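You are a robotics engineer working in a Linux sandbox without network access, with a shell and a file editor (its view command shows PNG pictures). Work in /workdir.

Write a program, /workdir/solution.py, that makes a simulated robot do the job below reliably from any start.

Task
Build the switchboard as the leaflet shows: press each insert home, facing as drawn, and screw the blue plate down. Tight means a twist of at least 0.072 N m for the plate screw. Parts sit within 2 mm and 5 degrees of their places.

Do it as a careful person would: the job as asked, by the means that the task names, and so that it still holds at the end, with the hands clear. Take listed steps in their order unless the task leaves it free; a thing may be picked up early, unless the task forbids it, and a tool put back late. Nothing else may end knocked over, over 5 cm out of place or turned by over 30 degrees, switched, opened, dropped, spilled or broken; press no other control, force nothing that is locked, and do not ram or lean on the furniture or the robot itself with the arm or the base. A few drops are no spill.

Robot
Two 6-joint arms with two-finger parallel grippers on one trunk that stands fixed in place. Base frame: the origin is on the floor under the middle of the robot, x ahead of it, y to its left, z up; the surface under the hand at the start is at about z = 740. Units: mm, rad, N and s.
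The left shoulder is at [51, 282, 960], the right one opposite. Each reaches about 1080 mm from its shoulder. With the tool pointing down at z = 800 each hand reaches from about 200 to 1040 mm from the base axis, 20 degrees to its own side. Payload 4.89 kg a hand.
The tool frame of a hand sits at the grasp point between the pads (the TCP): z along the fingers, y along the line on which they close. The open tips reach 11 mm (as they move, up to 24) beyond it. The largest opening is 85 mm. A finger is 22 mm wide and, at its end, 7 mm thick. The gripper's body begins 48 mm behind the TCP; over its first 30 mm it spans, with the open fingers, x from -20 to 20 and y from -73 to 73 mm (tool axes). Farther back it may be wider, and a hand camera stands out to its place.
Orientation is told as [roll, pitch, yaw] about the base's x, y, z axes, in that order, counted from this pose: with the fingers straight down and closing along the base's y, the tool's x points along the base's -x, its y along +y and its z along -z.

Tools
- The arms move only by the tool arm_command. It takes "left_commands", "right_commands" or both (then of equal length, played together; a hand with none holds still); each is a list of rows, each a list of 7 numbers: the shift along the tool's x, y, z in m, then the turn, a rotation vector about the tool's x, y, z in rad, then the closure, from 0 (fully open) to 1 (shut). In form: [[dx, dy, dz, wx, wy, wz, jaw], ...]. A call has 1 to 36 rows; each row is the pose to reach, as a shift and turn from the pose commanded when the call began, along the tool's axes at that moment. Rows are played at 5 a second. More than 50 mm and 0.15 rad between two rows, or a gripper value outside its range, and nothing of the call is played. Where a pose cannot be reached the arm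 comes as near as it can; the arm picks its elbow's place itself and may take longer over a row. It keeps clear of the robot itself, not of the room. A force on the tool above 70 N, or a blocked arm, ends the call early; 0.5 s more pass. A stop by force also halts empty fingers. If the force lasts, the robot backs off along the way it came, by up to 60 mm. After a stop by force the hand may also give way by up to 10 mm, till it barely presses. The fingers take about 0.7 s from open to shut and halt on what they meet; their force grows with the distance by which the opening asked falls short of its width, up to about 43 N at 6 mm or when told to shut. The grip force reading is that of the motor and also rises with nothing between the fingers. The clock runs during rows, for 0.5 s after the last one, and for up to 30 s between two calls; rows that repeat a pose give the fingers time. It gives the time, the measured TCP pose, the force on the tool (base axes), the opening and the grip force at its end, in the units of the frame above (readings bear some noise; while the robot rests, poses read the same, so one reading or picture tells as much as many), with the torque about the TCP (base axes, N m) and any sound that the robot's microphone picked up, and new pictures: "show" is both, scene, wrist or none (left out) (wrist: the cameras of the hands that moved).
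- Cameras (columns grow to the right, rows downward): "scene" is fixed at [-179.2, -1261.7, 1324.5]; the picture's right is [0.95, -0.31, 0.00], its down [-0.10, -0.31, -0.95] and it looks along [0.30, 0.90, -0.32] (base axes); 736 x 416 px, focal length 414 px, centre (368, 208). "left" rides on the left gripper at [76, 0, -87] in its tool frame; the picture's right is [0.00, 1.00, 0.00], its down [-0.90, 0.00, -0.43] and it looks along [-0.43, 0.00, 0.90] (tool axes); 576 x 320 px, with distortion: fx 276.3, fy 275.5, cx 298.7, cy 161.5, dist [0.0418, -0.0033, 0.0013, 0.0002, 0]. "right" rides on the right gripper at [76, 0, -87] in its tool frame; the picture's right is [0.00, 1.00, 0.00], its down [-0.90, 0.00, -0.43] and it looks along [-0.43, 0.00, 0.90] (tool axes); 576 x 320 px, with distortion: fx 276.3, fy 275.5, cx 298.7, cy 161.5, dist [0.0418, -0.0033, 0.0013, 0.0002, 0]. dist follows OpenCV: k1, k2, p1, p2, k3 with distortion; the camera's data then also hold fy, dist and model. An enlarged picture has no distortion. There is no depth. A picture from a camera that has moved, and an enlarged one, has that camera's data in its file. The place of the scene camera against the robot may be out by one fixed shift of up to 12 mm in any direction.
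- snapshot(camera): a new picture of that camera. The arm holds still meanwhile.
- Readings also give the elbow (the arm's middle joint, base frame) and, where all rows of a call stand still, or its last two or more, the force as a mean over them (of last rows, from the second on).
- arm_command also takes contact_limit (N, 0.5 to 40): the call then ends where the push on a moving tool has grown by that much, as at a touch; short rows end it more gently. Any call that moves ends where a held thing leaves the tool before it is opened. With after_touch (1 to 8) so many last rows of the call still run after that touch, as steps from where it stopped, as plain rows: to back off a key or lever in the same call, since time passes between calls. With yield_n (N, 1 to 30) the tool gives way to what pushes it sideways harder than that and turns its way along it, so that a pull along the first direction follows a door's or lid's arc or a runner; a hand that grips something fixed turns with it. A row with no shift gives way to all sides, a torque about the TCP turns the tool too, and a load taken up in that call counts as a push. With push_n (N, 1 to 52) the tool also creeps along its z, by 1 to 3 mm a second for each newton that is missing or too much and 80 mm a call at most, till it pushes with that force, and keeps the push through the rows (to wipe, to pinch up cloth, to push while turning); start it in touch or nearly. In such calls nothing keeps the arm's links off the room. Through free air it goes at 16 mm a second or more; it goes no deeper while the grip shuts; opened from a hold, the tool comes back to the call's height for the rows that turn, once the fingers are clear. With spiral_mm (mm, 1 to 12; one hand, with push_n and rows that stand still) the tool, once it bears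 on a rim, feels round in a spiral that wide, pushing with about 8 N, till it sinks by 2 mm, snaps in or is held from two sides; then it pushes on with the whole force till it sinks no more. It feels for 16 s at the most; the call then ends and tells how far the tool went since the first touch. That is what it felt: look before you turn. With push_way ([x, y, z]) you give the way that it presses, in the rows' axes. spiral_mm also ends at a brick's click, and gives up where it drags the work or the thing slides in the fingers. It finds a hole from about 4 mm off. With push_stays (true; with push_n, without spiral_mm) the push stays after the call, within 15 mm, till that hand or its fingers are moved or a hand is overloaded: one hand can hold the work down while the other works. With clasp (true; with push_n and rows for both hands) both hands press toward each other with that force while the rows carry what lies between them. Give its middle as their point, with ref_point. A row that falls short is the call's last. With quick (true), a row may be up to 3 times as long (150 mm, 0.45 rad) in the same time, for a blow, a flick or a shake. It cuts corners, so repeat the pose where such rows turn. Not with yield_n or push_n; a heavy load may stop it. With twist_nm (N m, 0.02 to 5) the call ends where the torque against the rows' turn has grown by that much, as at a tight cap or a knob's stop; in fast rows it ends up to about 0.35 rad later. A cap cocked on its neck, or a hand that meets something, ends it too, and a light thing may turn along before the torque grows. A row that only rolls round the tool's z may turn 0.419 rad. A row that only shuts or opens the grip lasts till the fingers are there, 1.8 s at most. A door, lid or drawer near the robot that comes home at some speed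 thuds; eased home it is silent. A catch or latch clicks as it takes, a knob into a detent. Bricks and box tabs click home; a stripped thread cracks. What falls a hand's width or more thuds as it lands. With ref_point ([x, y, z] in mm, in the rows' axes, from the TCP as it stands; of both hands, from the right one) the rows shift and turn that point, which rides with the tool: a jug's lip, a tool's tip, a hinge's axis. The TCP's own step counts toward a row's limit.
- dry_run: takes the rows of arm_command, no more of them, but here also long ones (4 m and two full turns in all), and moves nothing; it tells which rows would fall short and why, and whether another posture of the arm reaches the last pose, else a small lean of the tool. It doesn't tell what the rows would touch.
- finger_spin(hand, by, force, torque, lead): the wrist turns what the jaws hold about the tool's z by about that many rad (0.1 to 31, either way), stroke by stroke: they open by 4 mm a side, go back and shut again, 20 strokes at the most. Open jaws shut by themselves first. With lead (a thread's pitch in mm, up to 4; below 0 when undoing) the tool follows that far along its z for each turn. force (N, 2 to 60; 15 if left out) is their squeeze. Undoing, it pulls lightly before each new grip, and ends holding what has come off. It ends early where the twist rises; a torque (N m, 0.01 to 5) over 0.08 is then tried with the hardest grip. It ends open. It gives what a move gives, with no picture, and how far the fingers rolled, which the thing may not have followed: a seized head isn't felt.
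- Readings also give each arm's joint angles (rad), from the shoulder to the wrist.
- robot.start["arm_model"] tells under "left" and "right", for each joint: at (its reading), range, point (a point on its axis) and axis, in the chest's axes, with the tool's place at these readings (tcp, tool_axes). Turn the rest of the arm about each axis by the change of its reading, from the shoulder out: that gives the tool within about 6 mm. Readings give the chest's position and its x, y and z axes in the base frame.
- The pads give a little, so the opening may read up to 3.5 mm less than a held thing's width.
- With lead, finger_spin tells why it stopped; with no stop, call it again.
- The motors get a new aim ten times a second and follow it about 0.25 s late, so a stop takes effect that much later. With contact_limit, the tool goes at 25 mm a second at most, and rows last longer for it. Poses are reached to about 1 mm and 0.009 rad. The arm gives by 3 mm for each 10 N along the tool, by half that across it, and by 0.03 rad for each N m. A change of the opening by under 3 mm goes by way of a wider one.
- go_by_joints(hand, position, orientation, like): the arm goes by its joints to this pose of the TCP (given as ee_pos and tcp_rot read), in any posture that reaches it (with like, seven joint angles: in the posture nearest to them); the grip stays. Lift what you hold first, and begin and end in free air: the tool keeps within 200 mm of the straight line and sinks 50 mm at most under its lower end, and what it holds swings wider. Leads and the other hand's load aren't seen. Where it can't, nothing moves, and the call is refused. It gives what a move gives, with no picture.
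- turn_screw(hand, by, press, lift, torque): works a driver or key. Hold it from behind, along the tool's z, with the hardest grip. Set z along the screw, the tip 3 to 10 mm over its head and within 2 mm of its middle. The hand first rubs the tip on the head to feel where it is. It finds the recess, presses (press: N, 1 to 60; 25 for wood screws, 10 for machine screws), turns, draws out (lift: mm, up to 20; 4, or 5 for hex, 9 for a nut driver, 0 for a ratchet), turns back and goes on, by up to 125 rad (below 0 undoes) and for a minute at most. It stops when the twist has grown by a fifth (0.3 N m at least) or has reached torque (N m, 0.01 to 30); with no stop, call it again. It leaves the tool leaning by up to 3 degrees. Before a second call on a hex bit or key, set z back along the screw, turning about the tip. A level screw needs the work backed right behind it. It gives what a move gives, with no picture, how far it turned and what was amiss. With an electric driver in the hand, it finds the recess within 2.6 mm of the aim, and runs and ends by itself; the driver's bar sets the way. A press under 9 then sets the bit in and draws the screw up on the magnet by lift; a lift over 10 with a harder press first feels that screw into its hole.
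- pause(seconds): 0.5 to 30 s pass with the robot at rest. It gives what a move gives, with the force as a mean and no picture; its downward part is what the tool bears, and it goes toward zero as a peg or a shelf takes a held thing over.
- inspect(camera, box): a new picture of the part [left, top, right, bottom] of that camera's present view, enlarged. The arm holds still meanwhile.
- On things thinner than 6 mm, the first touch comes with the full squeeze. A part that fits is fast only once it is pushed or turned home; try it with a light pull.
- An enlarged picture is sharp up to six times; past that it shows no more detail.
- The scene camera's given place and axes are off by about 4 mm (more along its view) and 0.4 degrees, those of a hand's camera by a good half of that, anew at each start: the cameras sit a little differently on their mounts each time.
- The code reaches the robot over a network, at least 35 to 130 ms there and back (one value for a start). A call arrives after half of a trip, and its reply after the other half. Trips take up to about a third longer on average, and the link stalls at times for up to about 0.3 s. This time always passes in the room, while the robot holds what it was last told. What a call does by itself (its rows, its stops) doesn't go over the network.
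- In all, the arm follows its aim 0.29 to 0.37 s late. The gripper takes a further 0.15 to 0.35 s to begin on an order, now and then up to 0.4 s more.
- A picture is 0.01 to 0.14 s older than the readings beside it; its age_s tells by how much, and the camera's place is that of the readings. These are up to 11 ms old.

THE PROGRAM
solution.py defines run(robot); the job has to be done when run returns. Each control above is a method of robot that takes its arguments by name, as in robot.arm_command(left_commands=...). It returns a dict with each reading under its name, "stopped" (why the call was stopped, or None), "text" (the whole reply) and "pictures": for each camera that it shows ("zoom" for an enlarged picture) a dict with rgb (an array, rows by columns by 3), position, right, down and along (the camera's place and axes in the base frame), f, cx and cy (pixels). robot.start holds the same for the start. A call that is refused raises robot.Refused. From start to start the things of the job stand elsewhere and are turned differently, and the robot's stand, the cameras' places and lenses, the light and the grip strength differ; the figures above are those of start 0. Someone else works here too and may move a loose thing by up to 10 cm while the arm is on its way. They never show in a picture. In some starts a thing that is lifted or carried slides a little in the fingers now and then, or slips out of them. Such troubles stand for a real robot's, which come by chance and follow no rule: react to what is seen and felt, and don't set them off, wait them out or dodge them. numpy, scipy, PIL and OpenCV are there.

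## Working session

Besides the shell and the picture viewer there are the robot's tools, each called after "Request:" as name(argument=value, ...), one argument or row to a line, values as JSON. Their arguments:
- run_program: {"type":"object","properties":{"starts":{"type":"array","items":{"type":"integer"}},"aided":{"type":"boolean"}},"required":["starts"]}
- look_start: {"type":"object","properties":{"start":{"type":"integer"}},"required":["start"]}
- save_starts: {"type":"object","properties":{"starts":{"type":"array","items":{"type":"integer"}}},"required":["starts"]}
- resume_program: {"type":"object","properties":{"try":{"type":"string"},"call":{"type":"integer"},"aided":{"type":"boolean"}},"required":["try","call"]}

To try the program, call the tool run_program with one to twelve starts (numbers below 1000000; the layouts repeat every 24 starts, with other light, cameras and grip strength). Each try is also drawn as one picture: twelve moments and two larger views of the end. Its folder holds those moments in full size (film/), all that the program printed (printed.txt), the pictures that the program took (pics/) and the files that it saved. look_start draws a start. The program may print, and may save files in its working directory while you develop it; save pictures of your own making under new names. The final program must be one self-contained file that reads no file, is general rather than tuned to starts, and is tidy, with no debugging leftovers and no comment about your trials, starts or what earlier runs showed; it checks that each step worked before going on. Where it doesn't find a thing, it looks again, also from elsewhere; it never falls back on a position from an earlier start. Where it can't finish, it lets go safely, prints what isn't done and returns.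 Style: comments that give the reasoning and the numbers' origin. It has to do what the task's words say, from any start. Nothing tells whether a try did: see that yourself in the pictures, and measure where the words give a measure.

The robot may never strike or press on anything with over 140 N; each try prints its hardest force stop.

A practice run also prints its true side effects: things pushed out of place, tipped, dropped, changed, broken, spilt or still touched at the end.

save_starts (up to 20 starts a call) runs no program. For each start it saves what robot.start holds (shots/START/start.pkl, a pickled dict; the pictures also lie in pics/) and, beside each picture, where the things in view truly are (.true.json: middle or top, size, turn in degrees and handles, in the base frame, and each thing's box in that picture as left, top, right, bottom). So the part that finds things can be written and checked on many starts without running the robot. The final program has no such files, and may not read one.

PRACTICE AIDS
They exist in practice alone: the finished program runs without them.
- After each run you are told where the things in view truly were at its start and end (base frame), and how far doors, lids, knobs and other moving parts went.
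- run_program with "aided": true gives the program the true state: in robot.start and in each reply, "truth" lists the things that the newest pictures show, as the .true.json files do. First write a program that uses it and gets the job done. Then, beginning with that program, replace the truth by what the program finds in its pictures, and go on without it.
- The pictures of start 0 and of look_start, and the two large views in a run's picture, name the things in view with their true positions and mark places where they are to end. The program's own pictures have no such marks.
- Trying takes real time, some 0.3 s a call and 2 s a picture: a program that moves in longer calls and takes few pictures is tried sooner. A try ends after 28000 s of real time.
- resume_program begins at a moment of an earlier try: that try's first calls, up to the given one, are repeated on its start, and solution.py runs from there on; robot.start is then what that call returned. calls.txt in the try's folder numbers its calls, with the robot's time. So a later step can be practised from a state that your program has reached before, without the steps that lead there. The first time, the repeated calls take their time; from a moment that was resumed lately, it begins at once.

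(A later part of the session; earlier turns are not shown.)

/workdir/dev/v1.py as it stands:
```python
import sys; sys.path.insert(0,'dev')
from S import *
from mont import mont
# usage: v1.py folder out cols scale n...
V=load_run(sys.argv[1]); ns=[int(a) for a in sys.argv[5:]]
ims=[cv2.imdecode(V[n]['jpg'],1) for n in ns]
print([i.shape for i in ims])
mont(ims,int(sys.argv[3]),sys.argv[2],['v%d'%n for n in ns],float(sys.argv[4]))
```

```bash
cd /workdir && python3 dev/v1.py runs/041_start480526 /tmp/v.png 3 1 88 89 90 94 95 96 97 98 99; cat src/30_vision.py; sed -n '/^def twins/,$p' src/35_search.py
```

```text
[(320, 576, 3), (320, 576, 3), (320, 576, 3), (320, 576, 3), (320, 576, 3), (320, 576, 3), (320, 576, 3), (320, 576, 3), (320, 576, 3)]


# ----------------------------------------------------------------------------------- vision

class View:
    """A picture without distortion, the camera's pose, and what the hand hides in it."""

    def __init__(self, picture, in_hand):
        self.rgb = picture["rgb"].astype(np.float32)
        self.height, self.width = self.rgb.shape[:2]
        self.f, self.centre = picture["f"], np.array([picture["cx"], picture["cy"]])
        self.stated = camera_pose(picture)
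        self.in_hand = in_hand                  # shapes, with their poses in the tool's frame

    def place(self, camera, tool):
        self.camera, self.tool = camera, tool
        self.blinds = [(shape, tool @ pose) for shape, pose in self.in_hand]
        return self

    def pixels(self, points):
        local = (points - self.camera[:3, 3]) @ self.camera[:3, :3]
        return self.centre + self.f * local[..., :2] / np.maximum(local[..., 2:], 1.0)

    def rays(self, pixels):
        local = np.c_[(pixels - self.centre) / self.f, np.ones(len(pixels))]
        return local @ self.camera[:3, :3].T / np.linalg.norm(local, axis=1)[:, None]

    def inside(self, pixels, margin=2):
        size = np.array([self.width, self.height])
        return ((pixels > margin) & (pixels < size - 1 - margin)).all(-1)

    def colours(self, pixels):
        return cv2.remap(self.rgb, pixels.astype(np.float32), None, cv2.INTER_LINEAR,
                         borderMode=cv2.BORDER_REPLICATE)

    def scale(self, point):
        """Pixels to the mm at that point."""
        return self.f / max((point - self.camera[:3, 3]) @ self.camera[:3, 2], 1.0)


def camera_pose(picture):
    axes = np.array([picture["right"], picture["down"], picture["along"]], float).T
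    pose = shift(*picture["position"])
    pose[:3, :3] = Rotation.from_matrix(axes).as_matrix()
    return pose


def render(scene, eye, rays):
    """Depth and colour along rays through a scene, which is a list of (shape, pose)."""
    depth, colour = np.full(len(rays), np.inf), np.tile(BENCH, (len(rays), 1))
    for shape, pose in scene:
        line = middle(shape, pose) - eye
        near = np.flatnonzero((rays @ line) ** 2 > line @ line - norm(shape.size) ** 2 / 4)
        if len(near):
            far, shade = shape.cast(carry(inverse(pose), eye), rays[near] @ pose[:3, :3],
                                    pose[2, :3])
            nearer = far < depth[near]
            depth[near[nearer]], colour[near[nearer]] = far[nearer], shade[nearer]
    return depth, colour


class Edges:
    """The edges of a thing that a view should show.

    The step of colour that the model gives for an edge picks that edge out from shadows and
    from its neighbours, which step another way.
    """

    STEP = 0.5                                  # px between samples across an edge

    def __init__(self, view, shape, pose, others=()):
        eye = view.camera[:3, 3]
        own_eye = carry(inverse(pose), eye)
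        points, tangents = shape.outline(own_eye)
        # Marks lie inside the outline, on faces that look up; they blur when seen at a graze.
        marks = (abs(points[:, :2]) < shape.size[:2] / 2 - 1.2).all(1) & (points[:, 2] > FOOT + 2)
        grazed = abs(own_eye - points)[:, 2] < 0.3 * np.linalg.norm(own_eye - points, axis=1)
        if shape is SCREW:                      # standing on its head, it shows its tip
            marks |= points[:, 2] < 0.5
        if shape is DRIVER:                     # its handle looks much alike from both ends
            marks, grazed = points[:, 2] < BIT + 1, False
        shown = view.inside(view.pixels(carry(pose, points))) & ~(marks & grazed)
        points, tangents = points[shown], tangents[shown]
        world = carry(pose, points)
        at = view.pixels(world)
        along = view.pixels(carry(pose, points + 0.1 * tangents)) - at
        along /= np.linalg.norm(along, axis=1)[:, None] + 1e-9
        across = along[:, ::-1] * [-1, 1]
        # Rays right beside the edge tell whether it shows; rays 1.5 px off, whether it stands
        # clear of other edges.
        probes = np.vstack([at + k * across for k in (-0.05, 0.05, -1.5, 1.5)])
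        depth, colour = render([(shape, pose), *others, *view.blinds], eye, view.rays(probes))
        depth, colour = depth.reshape(4, -1), colour.reshape(4, -1, 3)
        step, wider = colour[1] - colour[0], colour[3] - colour[2]
        strength = np.linalg.norm(step, axis=1)
        sooner = 2.5 if shape is DRIVER else 0.7        # a ray meets a thick rod before its flank
        keep = ((depth[:2].min(0) > np.linalg.norm(world - eye, axis=1) - sooner) & (strength > 0.3)
                & (np.linalg.norm(step - wider, axis=1) < 0.5 * strength))
        # Turn each normal toward the brighter side, so that one number takes up the blur's bias.
        bright = np.where(step[keep].sum(1) > 0, 1.0, -1.0)[:, None]
        self.view, self.scale = view, view.scale(middle(shape, pose))
        self.points, self.marks, self.at = points[keep], marks[shown][keep], at[keep]
        self.across, self.step = across[keep] * bright, step[keep] * bright / strength[keep, None]
        # A step that only comes from shading may vanish in other light, so it counts for less.
        self.trust = np.minimum(strength[keep], 1.0) ** 2

    def match(self, reach):
        """Picks for each edge the steepest slope within reach of where it should be."""
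        self.reach = reach = max(2.0, reach * self.scale)
        self.found, self.weight = self.at, self.trust
        if len(self.at):
            offsets = np.arange(-round(reach) - 3, round(reach) + 3.1, self.STEP)
            line = self.at[:, None] + offsets[:, None] * self.across[:, None]
            along = self.across[:, None, ::-1] * [-1, 1]
            seen = sum(self.view.colours(line + k * along) for k in (-1, 0, 1)) / 3
            slope = gaussian_filter1d((seen * self.step[:, None]).sum(2), 1.8, axis=1,
                                      order=1) / self.STEP
            inner, offsets = slope[:, 1:-1], offsets[1:-1]
            peak = (inner >= slope[:, :-2]) & (inner > slope[:, 2:]) & (abs(offsets) <= reach)
            worth = np.where(peak, inner * np.exp(-(offsets / reach) ** 2), 0)
            best, index = worth.argmax(1), np.arange(len(slope))
            a, b, c = (slope[index, best + k] for k in range(3))
            offset = offsets[best] + self.STEP * (a - c) / (2 * np.minimum(a - 2 * b + c, -1e-6))
            self.found = self.at + np.clip(offset, -99, 99)[:, None] * self.across
            # Grain gives slopes up to about 3 grey levels a pixel; from 15 on an edge is plain.
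            self.weight = np.where(worth.max(1) > 0, np.clip((b - 3) / 12, 0, 1), 0) * self.trust
        return self

    def misses(self, pose):
        return ((self.view.pixels(carry(pose, self.points)) - self.found) * self.across).sum(1)


def nudged(pose, change, axes, pivot):
    """The pose shifted along and turned about the given axes, through the point pivot."""
    return (shift(*(pivot + axes @ change[:3])) @ turn(*(axes @ change[3:6]))
            @ shift(*-pivot) @ pose)


def sweep(views, shape, pose, reach, swing, others=()):
    """Tries a grid of shifts and turns on the bench; gives the pose with the most edges met."""
    pivot, steps = middle(shape, pose), np.linspace(-1, 1, 17 if swing else 41)
    turns = np.linspace(-swing, swing, 7) if swing else [0.0]
    grid = np.array(list(itertools.product(reach * steps, reach * steps, turns)), np.float32)
    votes = np.zeros(len(grid))
    for view in views:
        edges = Edges(view, shape, pose, others)
        some = slice(None, None, len(edges.at) // 120 + 1)
        if len(edges.at):
            at, moves = edges.at[some], []
            for change in np.eye(6)[[0, 1, 5]] * 0.01:
                moved = carry(nudged(pose, change, np.eye(3), pivot), edges.points[some])
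                moves.append((view.pixels(moved) - at) / 0.01)
            spots = np.tensordot(grid, np.float32(moves), 1) + np.float32(at)
            blur = max(0.9, reach / len(steps) * edges.scale)
            smooth = cv2.GaussianBlur(view.rgb, (0, 0), blur) * blur / 2
            slope = sum(np.einsum("gnc,nc->gn", cv2.remap(
                cv2.Sobel(smooth, -1, 1 - axis, axis, ksize=1), spots, None, cv2.INTER_LINEAR),
                np.float32(edges.step * edges.across[:, [axis]])[some]) for axis in (0, 1))
            votes += slope.clip(-8, 20) @ edges.trust[some] * some.step
    # Where the edges leave a way open, the least shift wins.
    x, y, yaw = grid[np.argmax((votes + 1) * (1 - 0.03 * np.hypot(*grid.T[:2]) / reach))]
    return nudged(pose, np.array([x, y, 0, 0, 0, yaw]), np.eye(3), pivot)


def strictly(marks, outline):
    """The inserts share their outlines, so marks that should show and do not spoil the grade."""
    return outline * np.interp(marks, [0, 0.2, 0.45, 0.9], [0, 0.3, 0.8, 1])


def mildly(marks, outline):
    """For a thing that is known already; the hand's shadow may dim its marks."""
    return (marks + outline) / 2


def fit(views, shape, pose, freedom, reaches=(2.5, 1.2, 0.6), others=(), axes=np.eye(3),
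        judge=mildly):
    """Lays a shape's edges on those in the views.  Gives its pose and a grade from 0 to 1.

    freedom is how far it is expected to be off, along and about the axes.  The grade is what
    judge makes of two shares of edges met: that of its marks and that of its outline.
    """
    start, pivot = pose, middle(shape, pose)
    freedom = np.append(freedom, 0.3)           # last: the blur's bias in px
    change = np.zeros(7)
    fine = {SCREW: 0.68, DRIVER: 1.6}.get(shape, 1.0)   # edges close together; a rough model
    for reach in reaches:
        edges = [Edges(view, shape, pose, others).match(reach * fine) for view in views]
        weight = np.concatenate([[]] + [edge.weight for edge in edges])
        if weight.sum() < 2:
            return pose, 0.0

        def misses(change):
            moved = nudged(start, change * freedom, axes, pivot)
            return np.concatenate([edge.misses(moved) for edge in edges]) - change[6] * freedom[6]

        slack = max(0.5, edges[0].reach / 5)
        for _ in range(4):                      # Gauss-Newton, with Cauchy weights against strays
            miss = misses(change)
            slopes = np.array([misses(change + 1e-3 * e) - miss for e in np.eye(7)]).T / 1e-3
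            weighted = slopes.T * weight / (1 + (miss / slack) ** 2)
            change -= np.linalg.solve(weighted @ slopes + np.eye(7), weighted @ miss + change)
        pose = nudged(start, change * freedom, axes, pivot)
    trust, marks = (np.concatenate([getattr(edge, name) for edge in edges])
                    for name in ("trust", "marks"))
    close = np.concatenate([np.full(len(edge.at), max(1.0, 0.55 * fine * edge.scale))
                            for edge in edges])
    met = trust * (abs(misses(change)) < close) * (weight > 0.15 * trust)
    # Marks that are out of sight count as half met; an outline that is out of sight, as missed.
    return pose, judge((met[marks].sum() + 1) / (trust[marks].sum() + 2),
                       met[~marks].sum() / (trust[~marks].sum() + 1))
def twins(shape, pose):
    """The pose, and those in which the shape fills the same room but shows other marks."""
    if shape is DRIVER:
        return [pose]
    if shape is SCREW:                          # end for end
        return [pose, askew(shape, pose, math.pi) if not is_plumb(pose)
                else pose @ resting(shape)[2]]
    count = (4 if shape.size[0] == shape.size[1] else 2) // shape.facings
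    poses = [pose @ turn(z=2 * math.pi * k / count) for k in range(count)]
    if pose[2, 2] < 0.7:
        poses += [pose @ shift(z=min(shape.size[2], CAP)) @ turn(y=math.pi) for pose in poses]
    return poses


def tilt_of(pose):
    return math.acos(np.clip(pose[2, 2], -1, 1))


def is_plumb(pose):
    return abs(pose[2, 2]) > 0.995


def is_level(shape, pose):
    """Whether a pose is one of those in which a thing rests on the bench itself."""
    return any(abs(way[2, 3] + TABLE - pose[2, 3]) < 5 and abs(way[2, 2] - pose[2, 2]) < 1e-6
               for way in resting(shape))


def leeway(shape, pose, loose=False):
    """How far a thing may be off its pose.  One view tells the distance of a small thing only
    to 2 mm, so its height and tilt are kept unless it is to be fitted loose."""
    spin = 0.0 if shape is SCREW and is_plumb(pose) else 1.0
    if loose:
        return 30, 30, 6, 0.2, 0.2, spin
    return 30, 30, 0.7 if is_flat(shape) else 0.05, 0, 0, spin


def ripple(views, pose):
    """How plainly a screw's thread shows in the best view: by how many grey levels its shank
    ripples more at the thread's pitch than at others."""
    z, best = np.arange(1.5, SHANK - 1.5, 0.1), 0.0
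    waves = np.exp(2j * math.pi * np.outer(z, [1, 0.75, 1.25]) / PITCH)
    for view in views:
        eye = carry(inverse(pose), view.camera[:3, 3])
        lines = [[[*2.3 * heading(math.atan2(eye[1], eye[0]) + aside), height] for height in z]
                 for aside in (-0.5, -0.25, 0, 0.25, 0.5)]
        grey = view.colours(view.pixels(carry(pose, lines))).mean(2) * np.hanning(len(z))
        own, *others = 4 * abs(grey @ waves).mean(0) / len(z)
        best = max(best, own - max(others))
    return best


def recognise(views, shape, pose, others, reach):
    """Fits a shape near a pose, in all the ways that it may face.  Gives pose and grade."""
    reach = max(reach, 8) if shape is DRIVER else reach         # a long thing's ends are off more
    views = [view for view in views if view.inside(view.pixels(middle(shape, pose)))]
    loose = len(views) > 1 and (shape is DRIVER or not is_level(shape, pose))
    freedom = leeway(shape, pose, loose)
    swing = freedom[5] * min(0.2, 2 * reach / shape.size.max())
    judge = mildly if shape in (SCREW, BRIDGE) else strictly    # no other part has their outline
    fits = [fit(views, shape, sweep(views, shape, twin, reach, swing, others), freedom,
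                (4, 2.5, 1.2, 0.6)[not loose:], others, judge=judge) for twin in twins(shape, pose)]
    if shape is SCREW and not is_plumb(pose):   # its edges fit end for end, too
        return max(fits, key=lambda result: result[1] + 0.1 * ripple(views, result[0]))
    return max(fits, key=lambda result: result[1])
```

View /tmp/v.png

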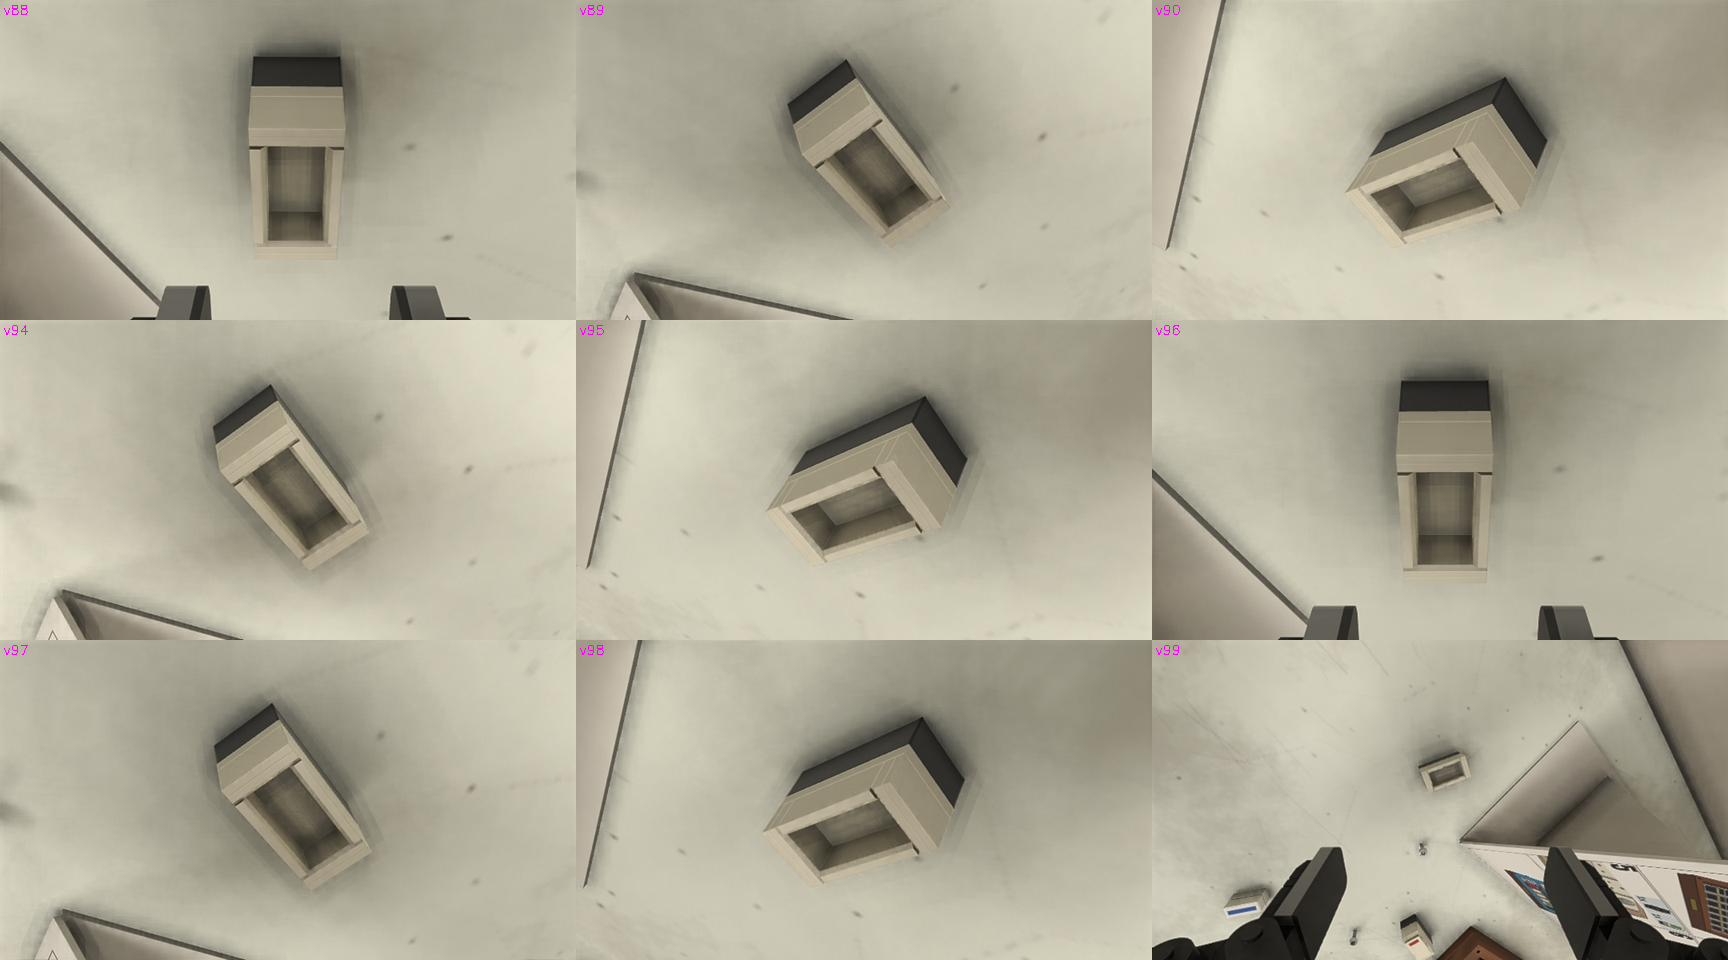

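```bash
cd /workdir && ls && wc -l src/*.py && cat dev/mk.sh && diff -r src src_039 | head -150
```

```text
__pycache__
dev
pics
runs
shots
solution.py
src
src_034
src_038
src_039
start0
v
    69 src/10_basics.py
   293 src/20_shapes.py
   210 src/30_vision.py
   293 src/35_search.py
    79 src/37_bench.py
   280 src/40_arm.py
   285 src/42_place.py
   234 src/45_plan.py
   517 src/50_job.py
  2260 total
#!/bin/bash
# usage: mk.sh [extra files]; builds solution.py from src plus extras, and dev/S.py for offline use
cd /workdir; cat src/*.py "$@" > solution.py; cat src/*.py dev/dbg.py > dev/S.py; python3 -m py_compile solution.py
diff -r src/45_plan.py src_039/45_plan.py
5,6c5
< # tool: in the thing's own frame; slack: how far askew the fingers may safely come in.
< Grasp = collections.namedtuple("Grasp", "tool width toll slack", defaults=[0.0, math.inf])
---
> Grasp = collections.namedtuple("Grasp", "tool width toll")     # tool: in the thing's own frame
21c20
< def grasp_at(frame, lean, side, width, depth=0.0, aside=0.0, **traits):
---
> def grasp_at(frame, lean, side, width, depth=0.0, aside=0.0, toll=0.0):
24c23
<                  @ shift(z=depth - tip_depth(width)), width, **traits)
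---
>                  @ shift(z=depth - tip_depth(width)), width, toll)
77,79c76
<         # Askew, the pads must still pass both near edges by 4 mm, or they squeeze it away.
<         grasps += [grasp_at(frame, lean, side, width, depth, toll=0.03 * (5 - depth),
<                             slack=min(2 * (skin + depth - 4), length / 2) / width)
---
>         grasps += [grasp_at(frame, lean, side, width, depth, toll=0.03 * (5 - depth))
81,86c78
<     # At the edge of reach, with a corner toward the arm, it is taken by two opposite edges.
<     diagonal = math.atan2(*shape.size[:2])
<     return grasps + [grasp_at(shift(z=FOOT) @ turn(z=angle), lean, side, norm(shape.size[:2]),
<                               toll=2.0, slack=0.0)
<                      for angle in (diagonal, -diagonal) for side in (0, math.pi)
<                      for lean in (-1.0, -0.85, -0.7, 0.7, 0.85, 1.0)]
---
>     return grasps
205,206c197
<             toll = (grasp.toll + 0.3 * (arm is not self.busy)
<                     + self.SKEW * (skew + 3 * max(0, skew - grasp.slack)))
---
>             toll = grasp.toll + 0.3 * (arm is not self.busy) + self.SKEW * skew
diff -r src/50_job.py src_039/50_job.py
151c151
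<                     grasp = Grasp(inverse(arm.held), arm.width)
---
>                     grasp = Grasp(inverse(arm.held), arm.width, 0.0)
```

```bash
cd /workdir && cat src/10_basics.py src/20_shapes.py src/30_vision.py
```

```text
"""Builds the switchboard of the leaflet: twelve inserts, the blue plate and its four screws.

Units are mm, rad, N and s.  A pose is a 4 x 4 matrix.  A thing's own frame has its origin in
the middle of its underside, z up, and y toward the side that the leaflet draws at the top.
"""
import collections
import functools
import itertools
import math

import cv2
import numpy as np
from scipy.ndimage import gaussian_filter1d
from scipy.optimize import least_squares
from scipy.spatial.transform import Rotation

TABLE = 740.0                                   # height of the bench, as the task gives it
UP = np.array([0.0, 0.0, 1.0])


# ------------------------------------------------------------------------------------ poses

def shift(x=0.0, y=0.0, z=0.0):
    pose = np.eye(4)
    pose[:3, 3] = x, y, z
    return pose


def turn(x=0.0, y=0.0, z=0.0):
    """The turn by a rotation vector."""
    pose = np.eye(4)
    pose[:3, :3] = cv2.Rodrigues(np.array([x, y, z], float))[0]
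    return pose


def inverse(pose):
    return np.linalg.inv(pose)


def carry(pose, points):
    return np.asarray(points, float) @ pose[:3, :3].T + pose[:3, 3]


def rotation_of(pose):
    return Rotation.from_matrix(pose[:3, :3]).as_rotvec()


def yaw_of(pose):
    return math.atan2(-pose[0, 1], pose[1, 1])


def wrap(angle):
    return (angle + math.pi) % (2 * math.pi) - math.pi


def norm(vector):
    return float(np.linalg.norm(vector))


def gap(a, b):
    """Distance and angle between two poses."""
    return norm(a[:3, 3] - b[:3, 3]), norm(rotation_of(inverse(a) @ b))


def on_table(x, y, yaw=0.0):
    return shift(x, y, TABLE) @ turn(z=yaw)


DOWN = np.diag([-1.0, 1.0, -1.0, 1.0])          # the tool with roll, pitch and yaw at 0


# ----------------------------------------------------------------------------------- shapes

# Colours as a camera shows them, as a share of the bare bench's colour.
BENCH = (1.0, 1.0, 1.0)
CREAM = (1.07, 1.06, 1.02)
WHITE = (1.07, 1.07, 1.08)
BLACK = (0.27, 0.26, 0.28)
HOLE = (0.2, 0.19, 0.19)
GREY = (0.46, 0.46, 0.52)
STEEL = (0.55, 0.55, 0.57)
RED = (0.9, 0.35, 0.35)
GREEN = (0.35, 0.79, 0.42)
BLUE = (0.42, 0.52, 0.88)
SKY = (0.39, 0.72, 0.98)
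WOOD = (0.64, 0.44, 0.35)
BRASS = (1.1, 0.9, 0.4)
ORANGE = (1.3, 0.72, 0.45)
SHAFT = (1.3, 1.3, 1.3)
SIDE_LIGHT = 0.69                               # an upright face against one that looks up


class Shape:
    """A thing as coloured blocks and upright rods, with points along their edges."""

    def __init__(self, name, size, spacing=2.5, facings=1):
        self.name, self.size = name, np.array(size, float)
        self.spacing = spacing                  # between edge points
        self.facings = facings                  # 2 if it looks the same after half a turn
        self.blocks, self.rods = np.zeros((0, 9)), np.zeros((0, 8))
        self.points, self.tangents = np.zeros((0, 3)), np.zeros((0, 3))

    def add_edge(self, points, tangents):
        self.points = np.vstack([self.points, points])
        self.tangents = np.vstack([self.tangents, np.broadcast_to(tangents, points.shape)])

    def block(self, x, y, width, length, bottom, top, colour, edges=True):
        low = np.array([x - width / 2, y - length / 2, bottom])
        high = np.array([x + width / 2, y + length / 2, top])
        self.blocks = np.vstack([self.blocks, [*low, *high, *colour]])
        flat = top - bottom < 0.5               # a print has one outline, not two
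        for axis in range((2 if flat else 3) if edges else 0):
            count = max(4 if flat else 1, round((high - low)[axis] / self.spacing))
            ends = [(low[k],) if k == axis else (top,) if flat and k == 2 else (low[k], high[k])
                    for k in range(3)]
            for start in itertools.product(*ends):
                steps = (np.arange(count) + 0.5) / count * (high - low)[axis]
                self.add_edge(start + np.outer(steps, np.eye(3)[axis]), np.eye(3)[axis])
        return self

    def rod(self, x, y, radius, bottom, top, colour):
        self.rods = np.vstack([self.rods, [x, y, radius, bottom, top, *colour]])
        angle = np.linspace(0, 2 * math.pi, max(12, round(7 * radius / self.spacing)), False)
        c, s = np.cos(angle), np.sin(angle)
        for z in (top,) if top - bottom < 0.5 else (bottom, top):
            self.add_edge(np.c_[x + radius * c, y + radius * s, z + 0 * c], np.c_[-s, c, 0 * c])
        return self

    def merge(self, part, offset):
        """Takes in another shape, shifted by offset."""
        x, y, z = offset
        self.blocks = np.vstack([self.blocks, part.blocks + [x, y, z, x, y, z, 0, 0, 0]])
        self.rods = np.vstack([self.rods, part.rods + [x, y, 0, z, z, 0, 0, 0]])
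        self.add_edge(part.points + offset, part.tangents)

    def boxes(self):
        """The lowest and the highest corner of each block and rod."""
        return np.reshape([*self.blocks[:, :6], *([x - r, y - r, low, x + r, y + r, top]
                                                  for x, y, r, low, top in self.rods[:, :5])],
                          (-1, 2, 3))

    def outline(self, eye):
        """Edge points and their directions, with the flanks of the rods as seen from eye."""
        points, tangents = [self.points], [self.tangents]
        for x, y, radius, bottom, top in self.rods[:, :5]:
            distance = math.hypot(eye[0] - x, eye[1] - y)
            if top - bottom > 2 and distance > 2 * radius:
                z = np.arange(bottom + 0.8, top - 0.5, self.spacing / 2)
                for side in (-1, 1):
                    a = math.atan2(eye[1] - y, eye[0] - x) + side * math.acos(radius / distance)
                    points.append(np.outer(z, UP) + [x + radius * math.cos(a),
                                                     y + radius * math.sin(a), 0])
                    tangents.append(np.tile(UP, (len(z), 1)))
        return np.vstack(points), np.vstack(tangents)

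    def cast(self, eye, rays, up):
        """How far each ray (own frame) goes till it meets the thing, and the colour there."""
        rays = np.where(abs(rays) < 1e-9, 1e-9, rays)
        depths, lights = [], []
        if len(self.blocks):
            enter, leave, rise = -np.inf, np.inf, 0.0
            for axis in range(3):
                a = (self.blocks[:, axis] - eye[axis]) / rays[:, axis, None]
                b = (self.blocks[:, axis + 3] - eye[axis]) / rays[:, axis, None]
                near = np.minimum(a, b)
                rise = np.where(near > enter, -np.sign(rays[:, axis, None]) * up[axis], rise)
                enter, leave = np.maximum(enter, near), np.minimum(leave, np.maximum(a, b))
            depths.append(np.where((enter < leave) & (enter > 0), enter, np.inf))
            lights.append(rise)
        if len(self.rods):
            x, y, radius, bottom, top = self.rods[:, :5].T
            dx, dy, dz = rays.T[:, :, None]
            level = dx * dx + dy * dy
            abreast = ((x - eye[0]) * dx + (y - eye[1]) * dy) / level
            inside = abreast ** 2 - ((x - eye[0]) ** 2 + (y - eye[1]) ** 2 - radius ** 2) / level
            half = np.sqrt(np.maximum(inside, 0))
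            a, b = (bottom - eye[2]) / dz, (top - eye[2]) / dz
            enter = np.maximum(abreast - half, np.minimum(a, b))
            leave = np.minimum(abreast + half, np.maximum(a, b))
            depths.append(np.where((enter < leave) & (enter > 0), enter, np.inf))
            lights.append(np.where(enter > abreast - half, -np.sign(dz) * up[2], 0.0))
        depths, lights = np.hstack(depths), np.hstack(lights)
        first, index = depths.argmin(1), np.arange(len(rays))
        light = SIDE_LIGHT + (1 - SIDE_LIGHT) * np.clip(lights[index, first], 0, 1)
        colours = np.vstack([self.blocks[:, 6:], self.rods[:, 5:]])
        return depths[index, first], colours[first] * light[:, None]


def middle(shape, pose):
    return carry(pose, [0, 0, shape.size[2] / 2])


def corners(shape, pose):
    half = shape.size / 2
    return carry(pose, list(itertools.product((-half[0], half[0]), (-half[1], half[1]),
                                              (0, shape.size[2]))))


# All sizes below were measured in enlarged pictures taken from several sides.
WIDE, NARROW = 44.6, 21.6                       # an insert's footprint: WIDE long, either across
FOOT, CAP = 14.0, 30.0                          # tops of its dark foot and of its cap
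PRINT = 0.002                                   # thickness given to a print or a painted hole


def insert_shape(name, width, height, colour, facings=1):
    shape = Shape(name, (width, WIDE, height), facings=facings)
    shape.block(0, 0, width, WIDE, 0, FOOT, BLACK)
    return shape.block(0, 0, width, WIDE, FOOT, CAP, colour) if colour else shape


def socket_shape():
    shape = insert_shape("socket", WIDE, CAP, CREAM)
    for x, y, radius in (0, 10.8, 3.8), (-9.4, -9.5, 2.85), (9.4, -9.5, 2.85):
        shape.rod(x, y, radius, CAP, CAP + PRINT, HOLE)
    return shape


def regulator_shape():
    shape = insert_shape("regulator", WIDE, 39, CREAM).rod(0, 0, 11.2, CAP, 39, GREY)
    return shape.block(0, 5.6, 3.0, 10.0, 39, 39 + PRINT, WHITE)


def switch_shape(name, colour, mark):
    # The rocker slopes, so only the top of its raised end is modelled, for the mark.
    shape = insert_shape(name, NARROW, 34, colour)
    shape.block(0, 12, 18, 12, 33, 33.2, colour, False)
    return shape.block(0, 13, 12, 5, 33.2, 33.2 + PRINT, mark)


def lamp_shape():
    return insert_shape("pilot lamp", NARROW, 32, CREAM, 2).block(0, 0, 13, 26, CAP, 31.6, GREEN)


def outlet_shape():
    shape = insert_shape("charging outlet", NARROW, CAP, BLACK, 2)
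    for y in -10, 10:
        shape.block(0, y, 14, 6.5, CAP, CAP + PRINT, WHITE)
        shape.block(0, y, 12.4, 4.8, CAP, CAP + 2 * PRINT, BLACK, False)
        shape.block(0, y, 11, 2, CAP, CAP + 3 * PRINT, BLUE, False)
    return shape


FUSE_FLOOR = 18.0                               # the floor of the fuse base's pocket


def fuse_base_shape():
    shape = insert_shape("fuse base", NARROW, CAP, None, 2)
    shape.block(0, 0, NARROW, WIDE, FOOT, FUSE_FLOOR, CREAM)
    shape.block(0, 0, 15, 33, FUSE_FLOOR, FUSE_FLOOR + PRINT, np.multiply(CREAM, 0.64), False)
    for side in -1, 1:
        shape.block(side * 9.1, 0, 3.4, WIDE, FUSE_FLOOR, CAP, CREAM)
        shape.block(0, side * 19.35, NARROW, 5.9, FUSE_FLOOR, CAP, CREAM)
    return shape


def bridge_shape():
    shape = Shape("fuse bridge", (14, 32, 24), 2.0, 2).block(0, 0, 13.8, 31.8, 0, 24, WHITE)
    return shape.block(0, 0, 5, 26, 24, 24 + PRINT, BLUE)


SHANK, HEAD, PITCH = 16.0, 4.3, 0.8             # lengths of an M5 plate screw
SAG = 0.15                                      # its slope when it lies on its head's rim


def screw_shape():
    shape = Shape("screw", (9, 9, SHANK + HEAD), 1.2)      # its ends mirror the bench
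    shape.rod(0, 0, 1.8, 0, PRINT, BENCH).rod(0, 0, 2.4, 0.9, SHANK, STEEL)
    shape.rod(0, 0, 4.5, SHANK, SHANK + HEAD - 0.8, BENCH)
    shape.rod(0, 0, 3.7, SHANK + HEAD - 0.4, SHANK + HEAD, WHITE)
    return shape.rod(0, 0, 2.85, SHANK + HEAD, SHANK + HEAD + PRINT, STEEL)


BIT = 15.7                                      # the length of the screwdriver's black tip


def driver_shape():
    """The screwdriver, standing on its tip.  Its bright shaft mirrors whatever is round it."""
    shape, bottom = Shape("screwdriver", (33, 33, 206), 3.0), 0.0
    for top, radius, colour in (
            (1.0, 1.0, BLACK), (2.0, 1.8, BLACK), (BIT, 2.6, BLACK), (45, 2.9, SHAFT),
            (75, 2.9, SHAFT), (102.5, 2.9, SHAFT), (105, 9.5, ORANGE), (127, 12.8, ORANGE),
            (133, 13.1, BLACK), (139, 14.4, BLACK), (147, 15.6, BLACK), (190, 16.5, BLACK),
            (198, 15.8, ORANGE), (203, 12.0, ORANGE), (206, 6.5, ORANGE)):
        shape.rod(0, 0, radius, bottom, top, colour)
        bottom = top
    return shape


RIM, FLOOR, BAY_TOP = 34.0, 14.0, 25.0          # heights in the base: frame, bay floor, bay walls
ROW = 34.0                                      # the two rows lie at y = +ROW and -ROW
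WIDE_BAYS = [(x, ROW) for x in (-78, -26, 26, 78)]
NARROW_BAYS = [(x, -ROW) for x in range(-87, 88, 29)]
HOLES = [(-114, -66), (114, 66), (114, -66), (-114, 66)]        # crosswise, as one tightens them


def base_shape():
    shape = Shape("base", (244, 148, RIM), 5.0)
    shape.block(0, 0, 212, 122, 0, FLOOR, BLACK, False)
    for side in -1, 1:
        shape.block(0, side * 67.5, 244, 13, 0, RIM, WOOD)
        shape.block(side * 114, 0, 16, 148, 0, RIM, WOOD)
    for x, y in HOLES:
        shape.rod(x, y, 2.4, RIM, RIM + PRINT, HOLE)
    for bays, width in (WIDE_BAYS, WIDE), (NARROW_BAYS, NARROW):
        row = bays[0][1]
        for side in -1, 1:
            for x, _ in bays:
                shape.block(x, row + side * 11, width, 3.9, FLOOR, FLOOR + PRINT, BRASS)
            shape.block(0, row + side * 24, 204, 3, FLOOR, BAY_TOP, BLACK, False)
        pitch = bays[1][0] - bays[0][0]
        for x in np.arange(len(bays) + 1) * pitch + bays[0][0] - pitch / 2:
            shape.block(x, row, pitch - width - 0.6, 45, FLOOR, BAY_TOP - 1, BLACK, False)
    return shape


SHEET, RIB, RIB_TOP = 3.0, 7.0, 12.0            # the plate's thickness; its rib's width and top


def plate_shape():
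    shape = Shape("plate", (244, 148, RIB_TOP), 5.0)
    shape.block(0, 0, 240, 21.6, 0, SHEET, SKY).block(0, 0, 150, RIB, SHEET, RIB_TOP, SKY)
    for side in -1, 1:
        shape.block(0, side * 65.6, 244, 16.8, 0, SHEET, SKY)
    for bays, window in (WIDE_BAYS, 46.4), (NARROW_BAYS, 23.4):
        sides = [-122] + [x + k * window / 2 for x, _ in bays for k in (-1, 1)] + [122]
        for left, right in zip(sides[::2], sides[1::2]):
            shape.block((left + right) / 2, bays[0][1], right - left, 68, 0, SHEET, SKY)
    for x, y in HOLES:
        shape.rod(x, y, 2.9, SHEET, SHEET + PRINT, (0.6, 0.6, 0.6))
    return shape


SOCKET, REGULATOR, FUSE_BASE = socket_shape(), regulator_shape(), fuse_base_shape()
MAIN_SWITCH = switch_shape("main switch", RED, WHITE)
SWITCH = switch_shape("cream switch", CREAM, RED)
LAMP, OUTLET, BRIDGE, SCREW = lamp_shape(), outlet_shape(), bridge_shape(), screw_shape()
BASE, PLATE, DRIVER = base_shape(), plate_shape(), driver_shape()

# The leaflet's steps 2 to 6 in their order: each insert with its seat in the base's frame.
INSERTS = [(shape, shift(*bay, FLOOR)) for shape, bay in zip(
    [SOCKET, SOCKET, SOCKET, REGULATOR,
     FUSE_BASE, MAIN_SWITCH, SWITCH, SWITCH, SWITCH, LAMP, OUTLET], WIDE_BAYS + NARROW_BAYS)]
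INSERTS.append((BRIDGE, shift(*NARROW_BAYS[0], FLOOR + FUSE_FLOOR)))
PARTS = [shape for shape, _ in INSERTS] + [PLATE] + [SCREW] * len(HOLES)


def tip_depth(opening):
    """How far the finger tips reach beyond the TCP (felt on the bench at these openings)."""
    return float(np.interp(opening, [0, 13, 25, 42, 55, 68, 85],
                           [23.9, 24.2, 24.0, 22.2, 19.8, 16.8, 10.9]))


def finger_shape(opening):
    """The fingers and their links in the tool's frame, for what they hide in a picture."""
    shape, tip = Shape("fingers", (40, 240, 0)), tip_depth(opening)
    # Each piece: from and to (back from the tip), its width, and how far it stands out.
    for front, back, width, out in ((-0.5, 20, 23, 8), (20, 38, 24, 15), (38, 55, 28, 31),
                                    (55, 80, 40, 33)):
        for side in -1, 1:
            shape.block(0, side * (opening + out - 1) / 2, width, out + 1, tip - back,
                        tip - front, BLACK, False)
    return shape


# ----------------------------------------------------------------------------------- vision

class View:
    """A picture without distortion, the camera's pose, and what the hand hides in it."""

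    def __init__(self, picture, in_hand):
        self.rgb = picture["rgb"].astype(np.float32)
        self.height, self.width = self.rgb.shape[:2]
        self.f, self.centre = picture["f"], np.array([picture["cx"], picture["cy"]])
        self.stated = camera_pose(picture)
        self.in_hand = in_hand                  # shapes, with their poses in the tool's frame

    def place(self, camera, tool):
        self.camera, self.tool = camera, tool
        self.blinds = [(shape, tool @ pose) for shape, pose in self.in_hand]
        return self

    def pixels(self, points):
        local = (points - self.camera[:3, 3]) @ self.camera[:3, :3]
        return self.centre + self.f * local[..., :2] / np.maximum(local[..., 2:], 1.0)

    def rays(self, pixels):
        local = np.c_[(pixels - self.centre) / self.f, np.ones(len(pixels))]
        return local @ self.camera[:3, :3].T / np.linalg.norm(local, axis=1)[:, None]

    def inside(self, pixels, margin=2):
        size = np.array([self.width, self.height])
        return ((pixels > margin) & (pixels < size - 1 - margin)).all(-1)

    def colours(self, pixels):
        return cv2.remap(self.rgb, pixels.astype(np.float32), None, cv2.INTER_LINEAR,
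                         borderMode=cv2.BORDER_REPLICATE)

    def scale(self, point):
        """Pixels to the mm at that point."""
        return self.f / max((point - self.camera[:3, 3]) @ self.camera[:3, 2], 1.0)


def camera_pose(picture):
    axes = np.array([picture["right"], picture["down"], picture["along"]], float).T
    pose = shift(*picture["position"])
    pose[:3, :3] = Rotation.from_matrix(axes).as_matrix()
    return pose


def render(scene, eye, rays):
    """Depth and colour along rays through a scene, which is a list of (shape, pose)."""
    depth, colour = np.full(len(rays), np.inf), np.tile(BENCH, (len(rays), 1))
    for shape, pose in scene:
        line = middle(shape, pose) - eye
        near = np.flatnonzero((rays @ line) ** 2 > line @ line - norm(shape.size) ** 2 / 4)
        if len(near):
            far, shade = shape.cast(carry(inverse(pose), eye), rays[near] @ pose[:3, :3],
                                    pose[2, :3])
            nearer = far < depth[near]
            depth[near[nearer]], colour[near[nearer]] = far[nearer], shade[nearer]
    return depth, colour


class Edges:
    """The edges of a thing that a view should show.

    The step of colour that the model gives for an edge picks that edge out from shadows and
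    from its neighbours, which step another way.
    """

    STEP = 0.5                                  # px between samples across an edge

    def __init__(self, view, shape, pose, others=()):
        eye = view.camera[:3, 3]
        own_eye = carry(inverse(pose), eye)
        points, tangents = shape.outline(own_eye)
        # Marks lie inside the outline, on faces that look up; they blur when seen at a graze.
        marks = (abs(points[:, :2]) < shape.size[:2] / 2 - 1.2).all(1) & (points[:, 2] > FOOT + 2)
        grazed = abs(own_eye - points)[:, 2] < 0.3 * np.linalg.norm(own_eye - points, axis=1)
        if shape is SCREW:                      # standing on its head, it shows its tip
            marks |= points[:, 2] < 0.5
        if shape is DRIVER:                     # its handle looks much alike from both ends
            marks, grazed = points[:, 2] < BIT + 1, False
        shown = view.inside(view.pixels(carry(pose, points))) & ~(marks & grazed)
        points, tangents = points[shown], tangents[shown]
        world = carry(pose, points)
        at = view.pixels(world)
        along = view.pixels(carry(pose, points + 0.1 * tangents)) - at
        along /= np.linalg.norm(along, axis=1)[:, None] + 1e-9
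        across = along[:, ::-1] * [-1, 1]
        # Rays right beside the edge tell whether it shows; rays 1.5 px off, whether it stands
        # clear of other edges.
        probes = np.vstack([at + k * across for k in (-0.05, 0.05, -1.5, 1.5)])
        depth, colour = render([(shape, pose), *others, *view.blinds], eye, view.rays(probes))
        depth, colour = depth.reshape(4, -1), colour.reshape(4, -1, 3)
        step, wider = colour[1] - colour[0], colour[3] - colour[2]
        strength = np.linalg.norm(step, axis=1)
        sooner = 2.5 if shape is DRIVER else 0.7        # a ray meets a thick rod before its flank
        keep = ((depth[:2].min(0) > np.linalg.norm(world - eye, axis=1) - sooner) & (strength > 0.3)
                & (np.linalg.norm(step - wider, axis=1) < 0.5 * strength))
        # Turn each normal toward the brighter side, so that one number takes up the blur's bias.
        bright = np.where(step[keep].sum(1) > 0, 1.0, -1.0)[:, None]
        self.view, self.scale = view, view.scale(middle(shape, pose))
        self.points, self.marks, self.at = points[keep], marks[shown][keep], at[keep]
        self.across, self.step = across[keep] * bright, step[keep] * bright / strength[keep, None]
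        # A step that only comes from shading may vanish in other light, so it counts for less.
        self.trust = np.minimum(strength[keep], 1.0) ** 2

    def match(self, reach):
        """Picks for each edge the steepest slope within reach of where it should be."""
        self.reach = reach = max(2.0, reach * self.scale)
        self.found, self.weight = self.at, self.trust
        if len(self.at):
            offsets = np.arange(-round(reach) - 3, round(reach) + 3.1, self.STEP)
            line = self.at[:, None] + offsets[:, None] * self.across[:, None]
            along = self.across[:, None, ::-1] * [-1, 1]
            seen = sum(self.view.colours(line + k * along) for k in (-1, 0, 1)) / 3
            slope = gaussian_filter1d((seen * self.step[:, None]).sum(2), 1.8, axis=1,
                                      order=1) / self.STEP
            inner, offsets = slope[:, 1:-1], offsets[1:-1]
            peak = (inner >= slope[:, :-2]) & (inner > slope[:, 2:]) & (abs(offsets) <= reach)
            worth = np.where(peak, inner * np.exp(-(offsets / reach) ** 2), 0)
            best, index = worth.argmax(1), np.arange(len(slope))
            a, b, c = (slope[index, best + k] for k in range(3))
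            offset = offsets[best] + self.STEP * (a - c) / (2 * np.minimum(a - 2 * b + c, -1e-6))
            self.found = self.at + np.clip(offset, -99, 99)[:, None] * self.across
            # Grain gives slopes up to about 3 grey levels a pixel; from 15 on an edge is plain.
            self.weight = np.where(worth.max(1) > 0, np.clip((b - 3) / 12, 0, 1), 0) * self.trust
        return self

    def misses(self, pose):
        return ((self.view.pixels(carry(pose, self.points)) - self.found) * self.across).sum(1)


def nudged(pose, change, axes, pivot):
    """The pose shifted along and turned about the given axes, through the point pivot."""
    return (shift(*(pivot + axes @ change[:3])) @ turn(*(axes @ change[3:6]))
            @ shift(*-pivot) @ pose)


def sweep(views, shape, pose, reach, swing, others=()):
    """Tries a grid of shifts and turns on the bench; gives the pose with the most edges met."""
    pivot, steps = middle(shape, pose), np.linspace(-1, 1, 17 if swing else 41)
    turns = np.linspace(-swing, swing, 7) if swing else [0.0]
    grid = np.array(list(itertools.product(reach * steps, reach * steps, turns)), np.float32)
    votes = np.zeros(len(grid))
    for view in views:
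        edges = Edges(view, shape, pose, others)
        some = slice(None, None, len(edges.at) // 120 + 1)
        if len(edges.at):
            at, moves = edges.at[some], []
            for change in np.eye(6)[[0, 1, 5]] * 0.01:
                moved = carry(nudged(pose, change, np.eye(3), pivot), edges.points[some])
                moves.append((view.pixels(moved) - at) / 0.01)
            spots = np.tensordot(grid, np.float32(moves), 1) + np.float32(at)
            blur = max(0.9, reach / len(steps) * edges.scale)
            smooth = cv2.GaussianBlur(view.rgb, (0, 0), blur) * blur / 2
            slope = sum(np.einsum("gnc,nc->gn", cv2.remap(
                cv2.Sobel(smooth, -1, 1 - axis, axis, ksize=1), spots, None, cv2.INTER_LINEAR),
                np.float32(edges.step * edges.across[:, [axis]])[some]) for axis in (0, 1))
            votes += slope.clip(-8, 20) @ edges.trust[some] * some.step
    # Where the edges leave a way open, the least shift wins.
    x, y, yaw = grid[np.argmax((votes + 1) * (1 - 0.03 * np.hypot(*grid.T[:2]) / reach))]
    return nudged(pose, np.array([x, y, 0, 0, 0, yaw]), np.eye(3), pivot)


def strictly(marks, outline):
    """The inserts share their outlines, so marks that should show and do not spoil the grade."""
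    return outline * np.interp(marks, [0, 0.2, 0.45, 0.9], [0, 0.3, 0.8, 1])


def mildly(marks, outline):
    """For a thing that is known already; the hand's shadow may dim its marks."""
    return (marks + outline) / 2


def fit(views, shape, pose, freedom, reaches=(2.5, 1.2, 0.6), others=(), axes=np.eye(3),
        judge=mildly):
    """Lays a shape's edges on those in the views.  Gives its pose and a grade from 0 to 1.

    freedom is how far it is expected to be off, along and about the axes.  The grade is what
    judge makes of two shares of edges met: that of its marks and that of its outline.
    """
    start, pivot = pose, middle(shape, pose)
    freedom = np.append(freedom, 0.3)           # last: the blur's bias in px
    change = np.zeros(7)
    fine = {SCREW: 0.68, DRIVER: 1.6}.get(shape, 1.0)   # edges close together; a rough model
    for reach in reaches:
        edges = [Edges(view, shape, pose, others).match(reach * fine) for view in views]
        weight = np.concatenate([[]] + [edge.weight for edge in edges])
        if weight.sum() < 2:
            return pose, 0.0

        def misses(change):
            moved = nudged(start, change * freedom, axes, pivot)
            return np.concatenate([edge.misses(moved) for edge in edges]) - change[6] * freedom[6]

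        slack = max(0.5, edges[0].reach / 5)
        for _ in range(4):                      # Gauss-Newton, with Cauchy weights against strays
            miss = misses(change)
            slopes = np.array([misses(change + 1e-3 * e) - miss for e in np.eye(7)]).T / 1e-3
            weighted = slopes.T * weight / (1 + (miss / slack) ** 2)
            change -= np.linalg.solve(weighted @ slopes + np.eye(7), weighted @ miss + change)
        pose = nudged(start, change * freedom, axes, pivot)
    trust, marks = (np.concatenate([getattr(edge, name) for edge in edges])
                    for name in ("trust", "marks"))
    close = np.concatenate([np.full(len(edge.at), max(1.0, 0.55 * fine * edge.scale))
                            for edge in edges])
    met = trust * (abs(misses(change)) < close) * (weight > 0.15 * trust)
    # Marks that are out of sight count as half met; an outline that is out of sight, as missed.
    return pose, judge((met[marks].sum() + 1) / (trust[marks].sum() + 2),
                       met[~marks].sum() / (trust[~marks].sum() + 1))
```

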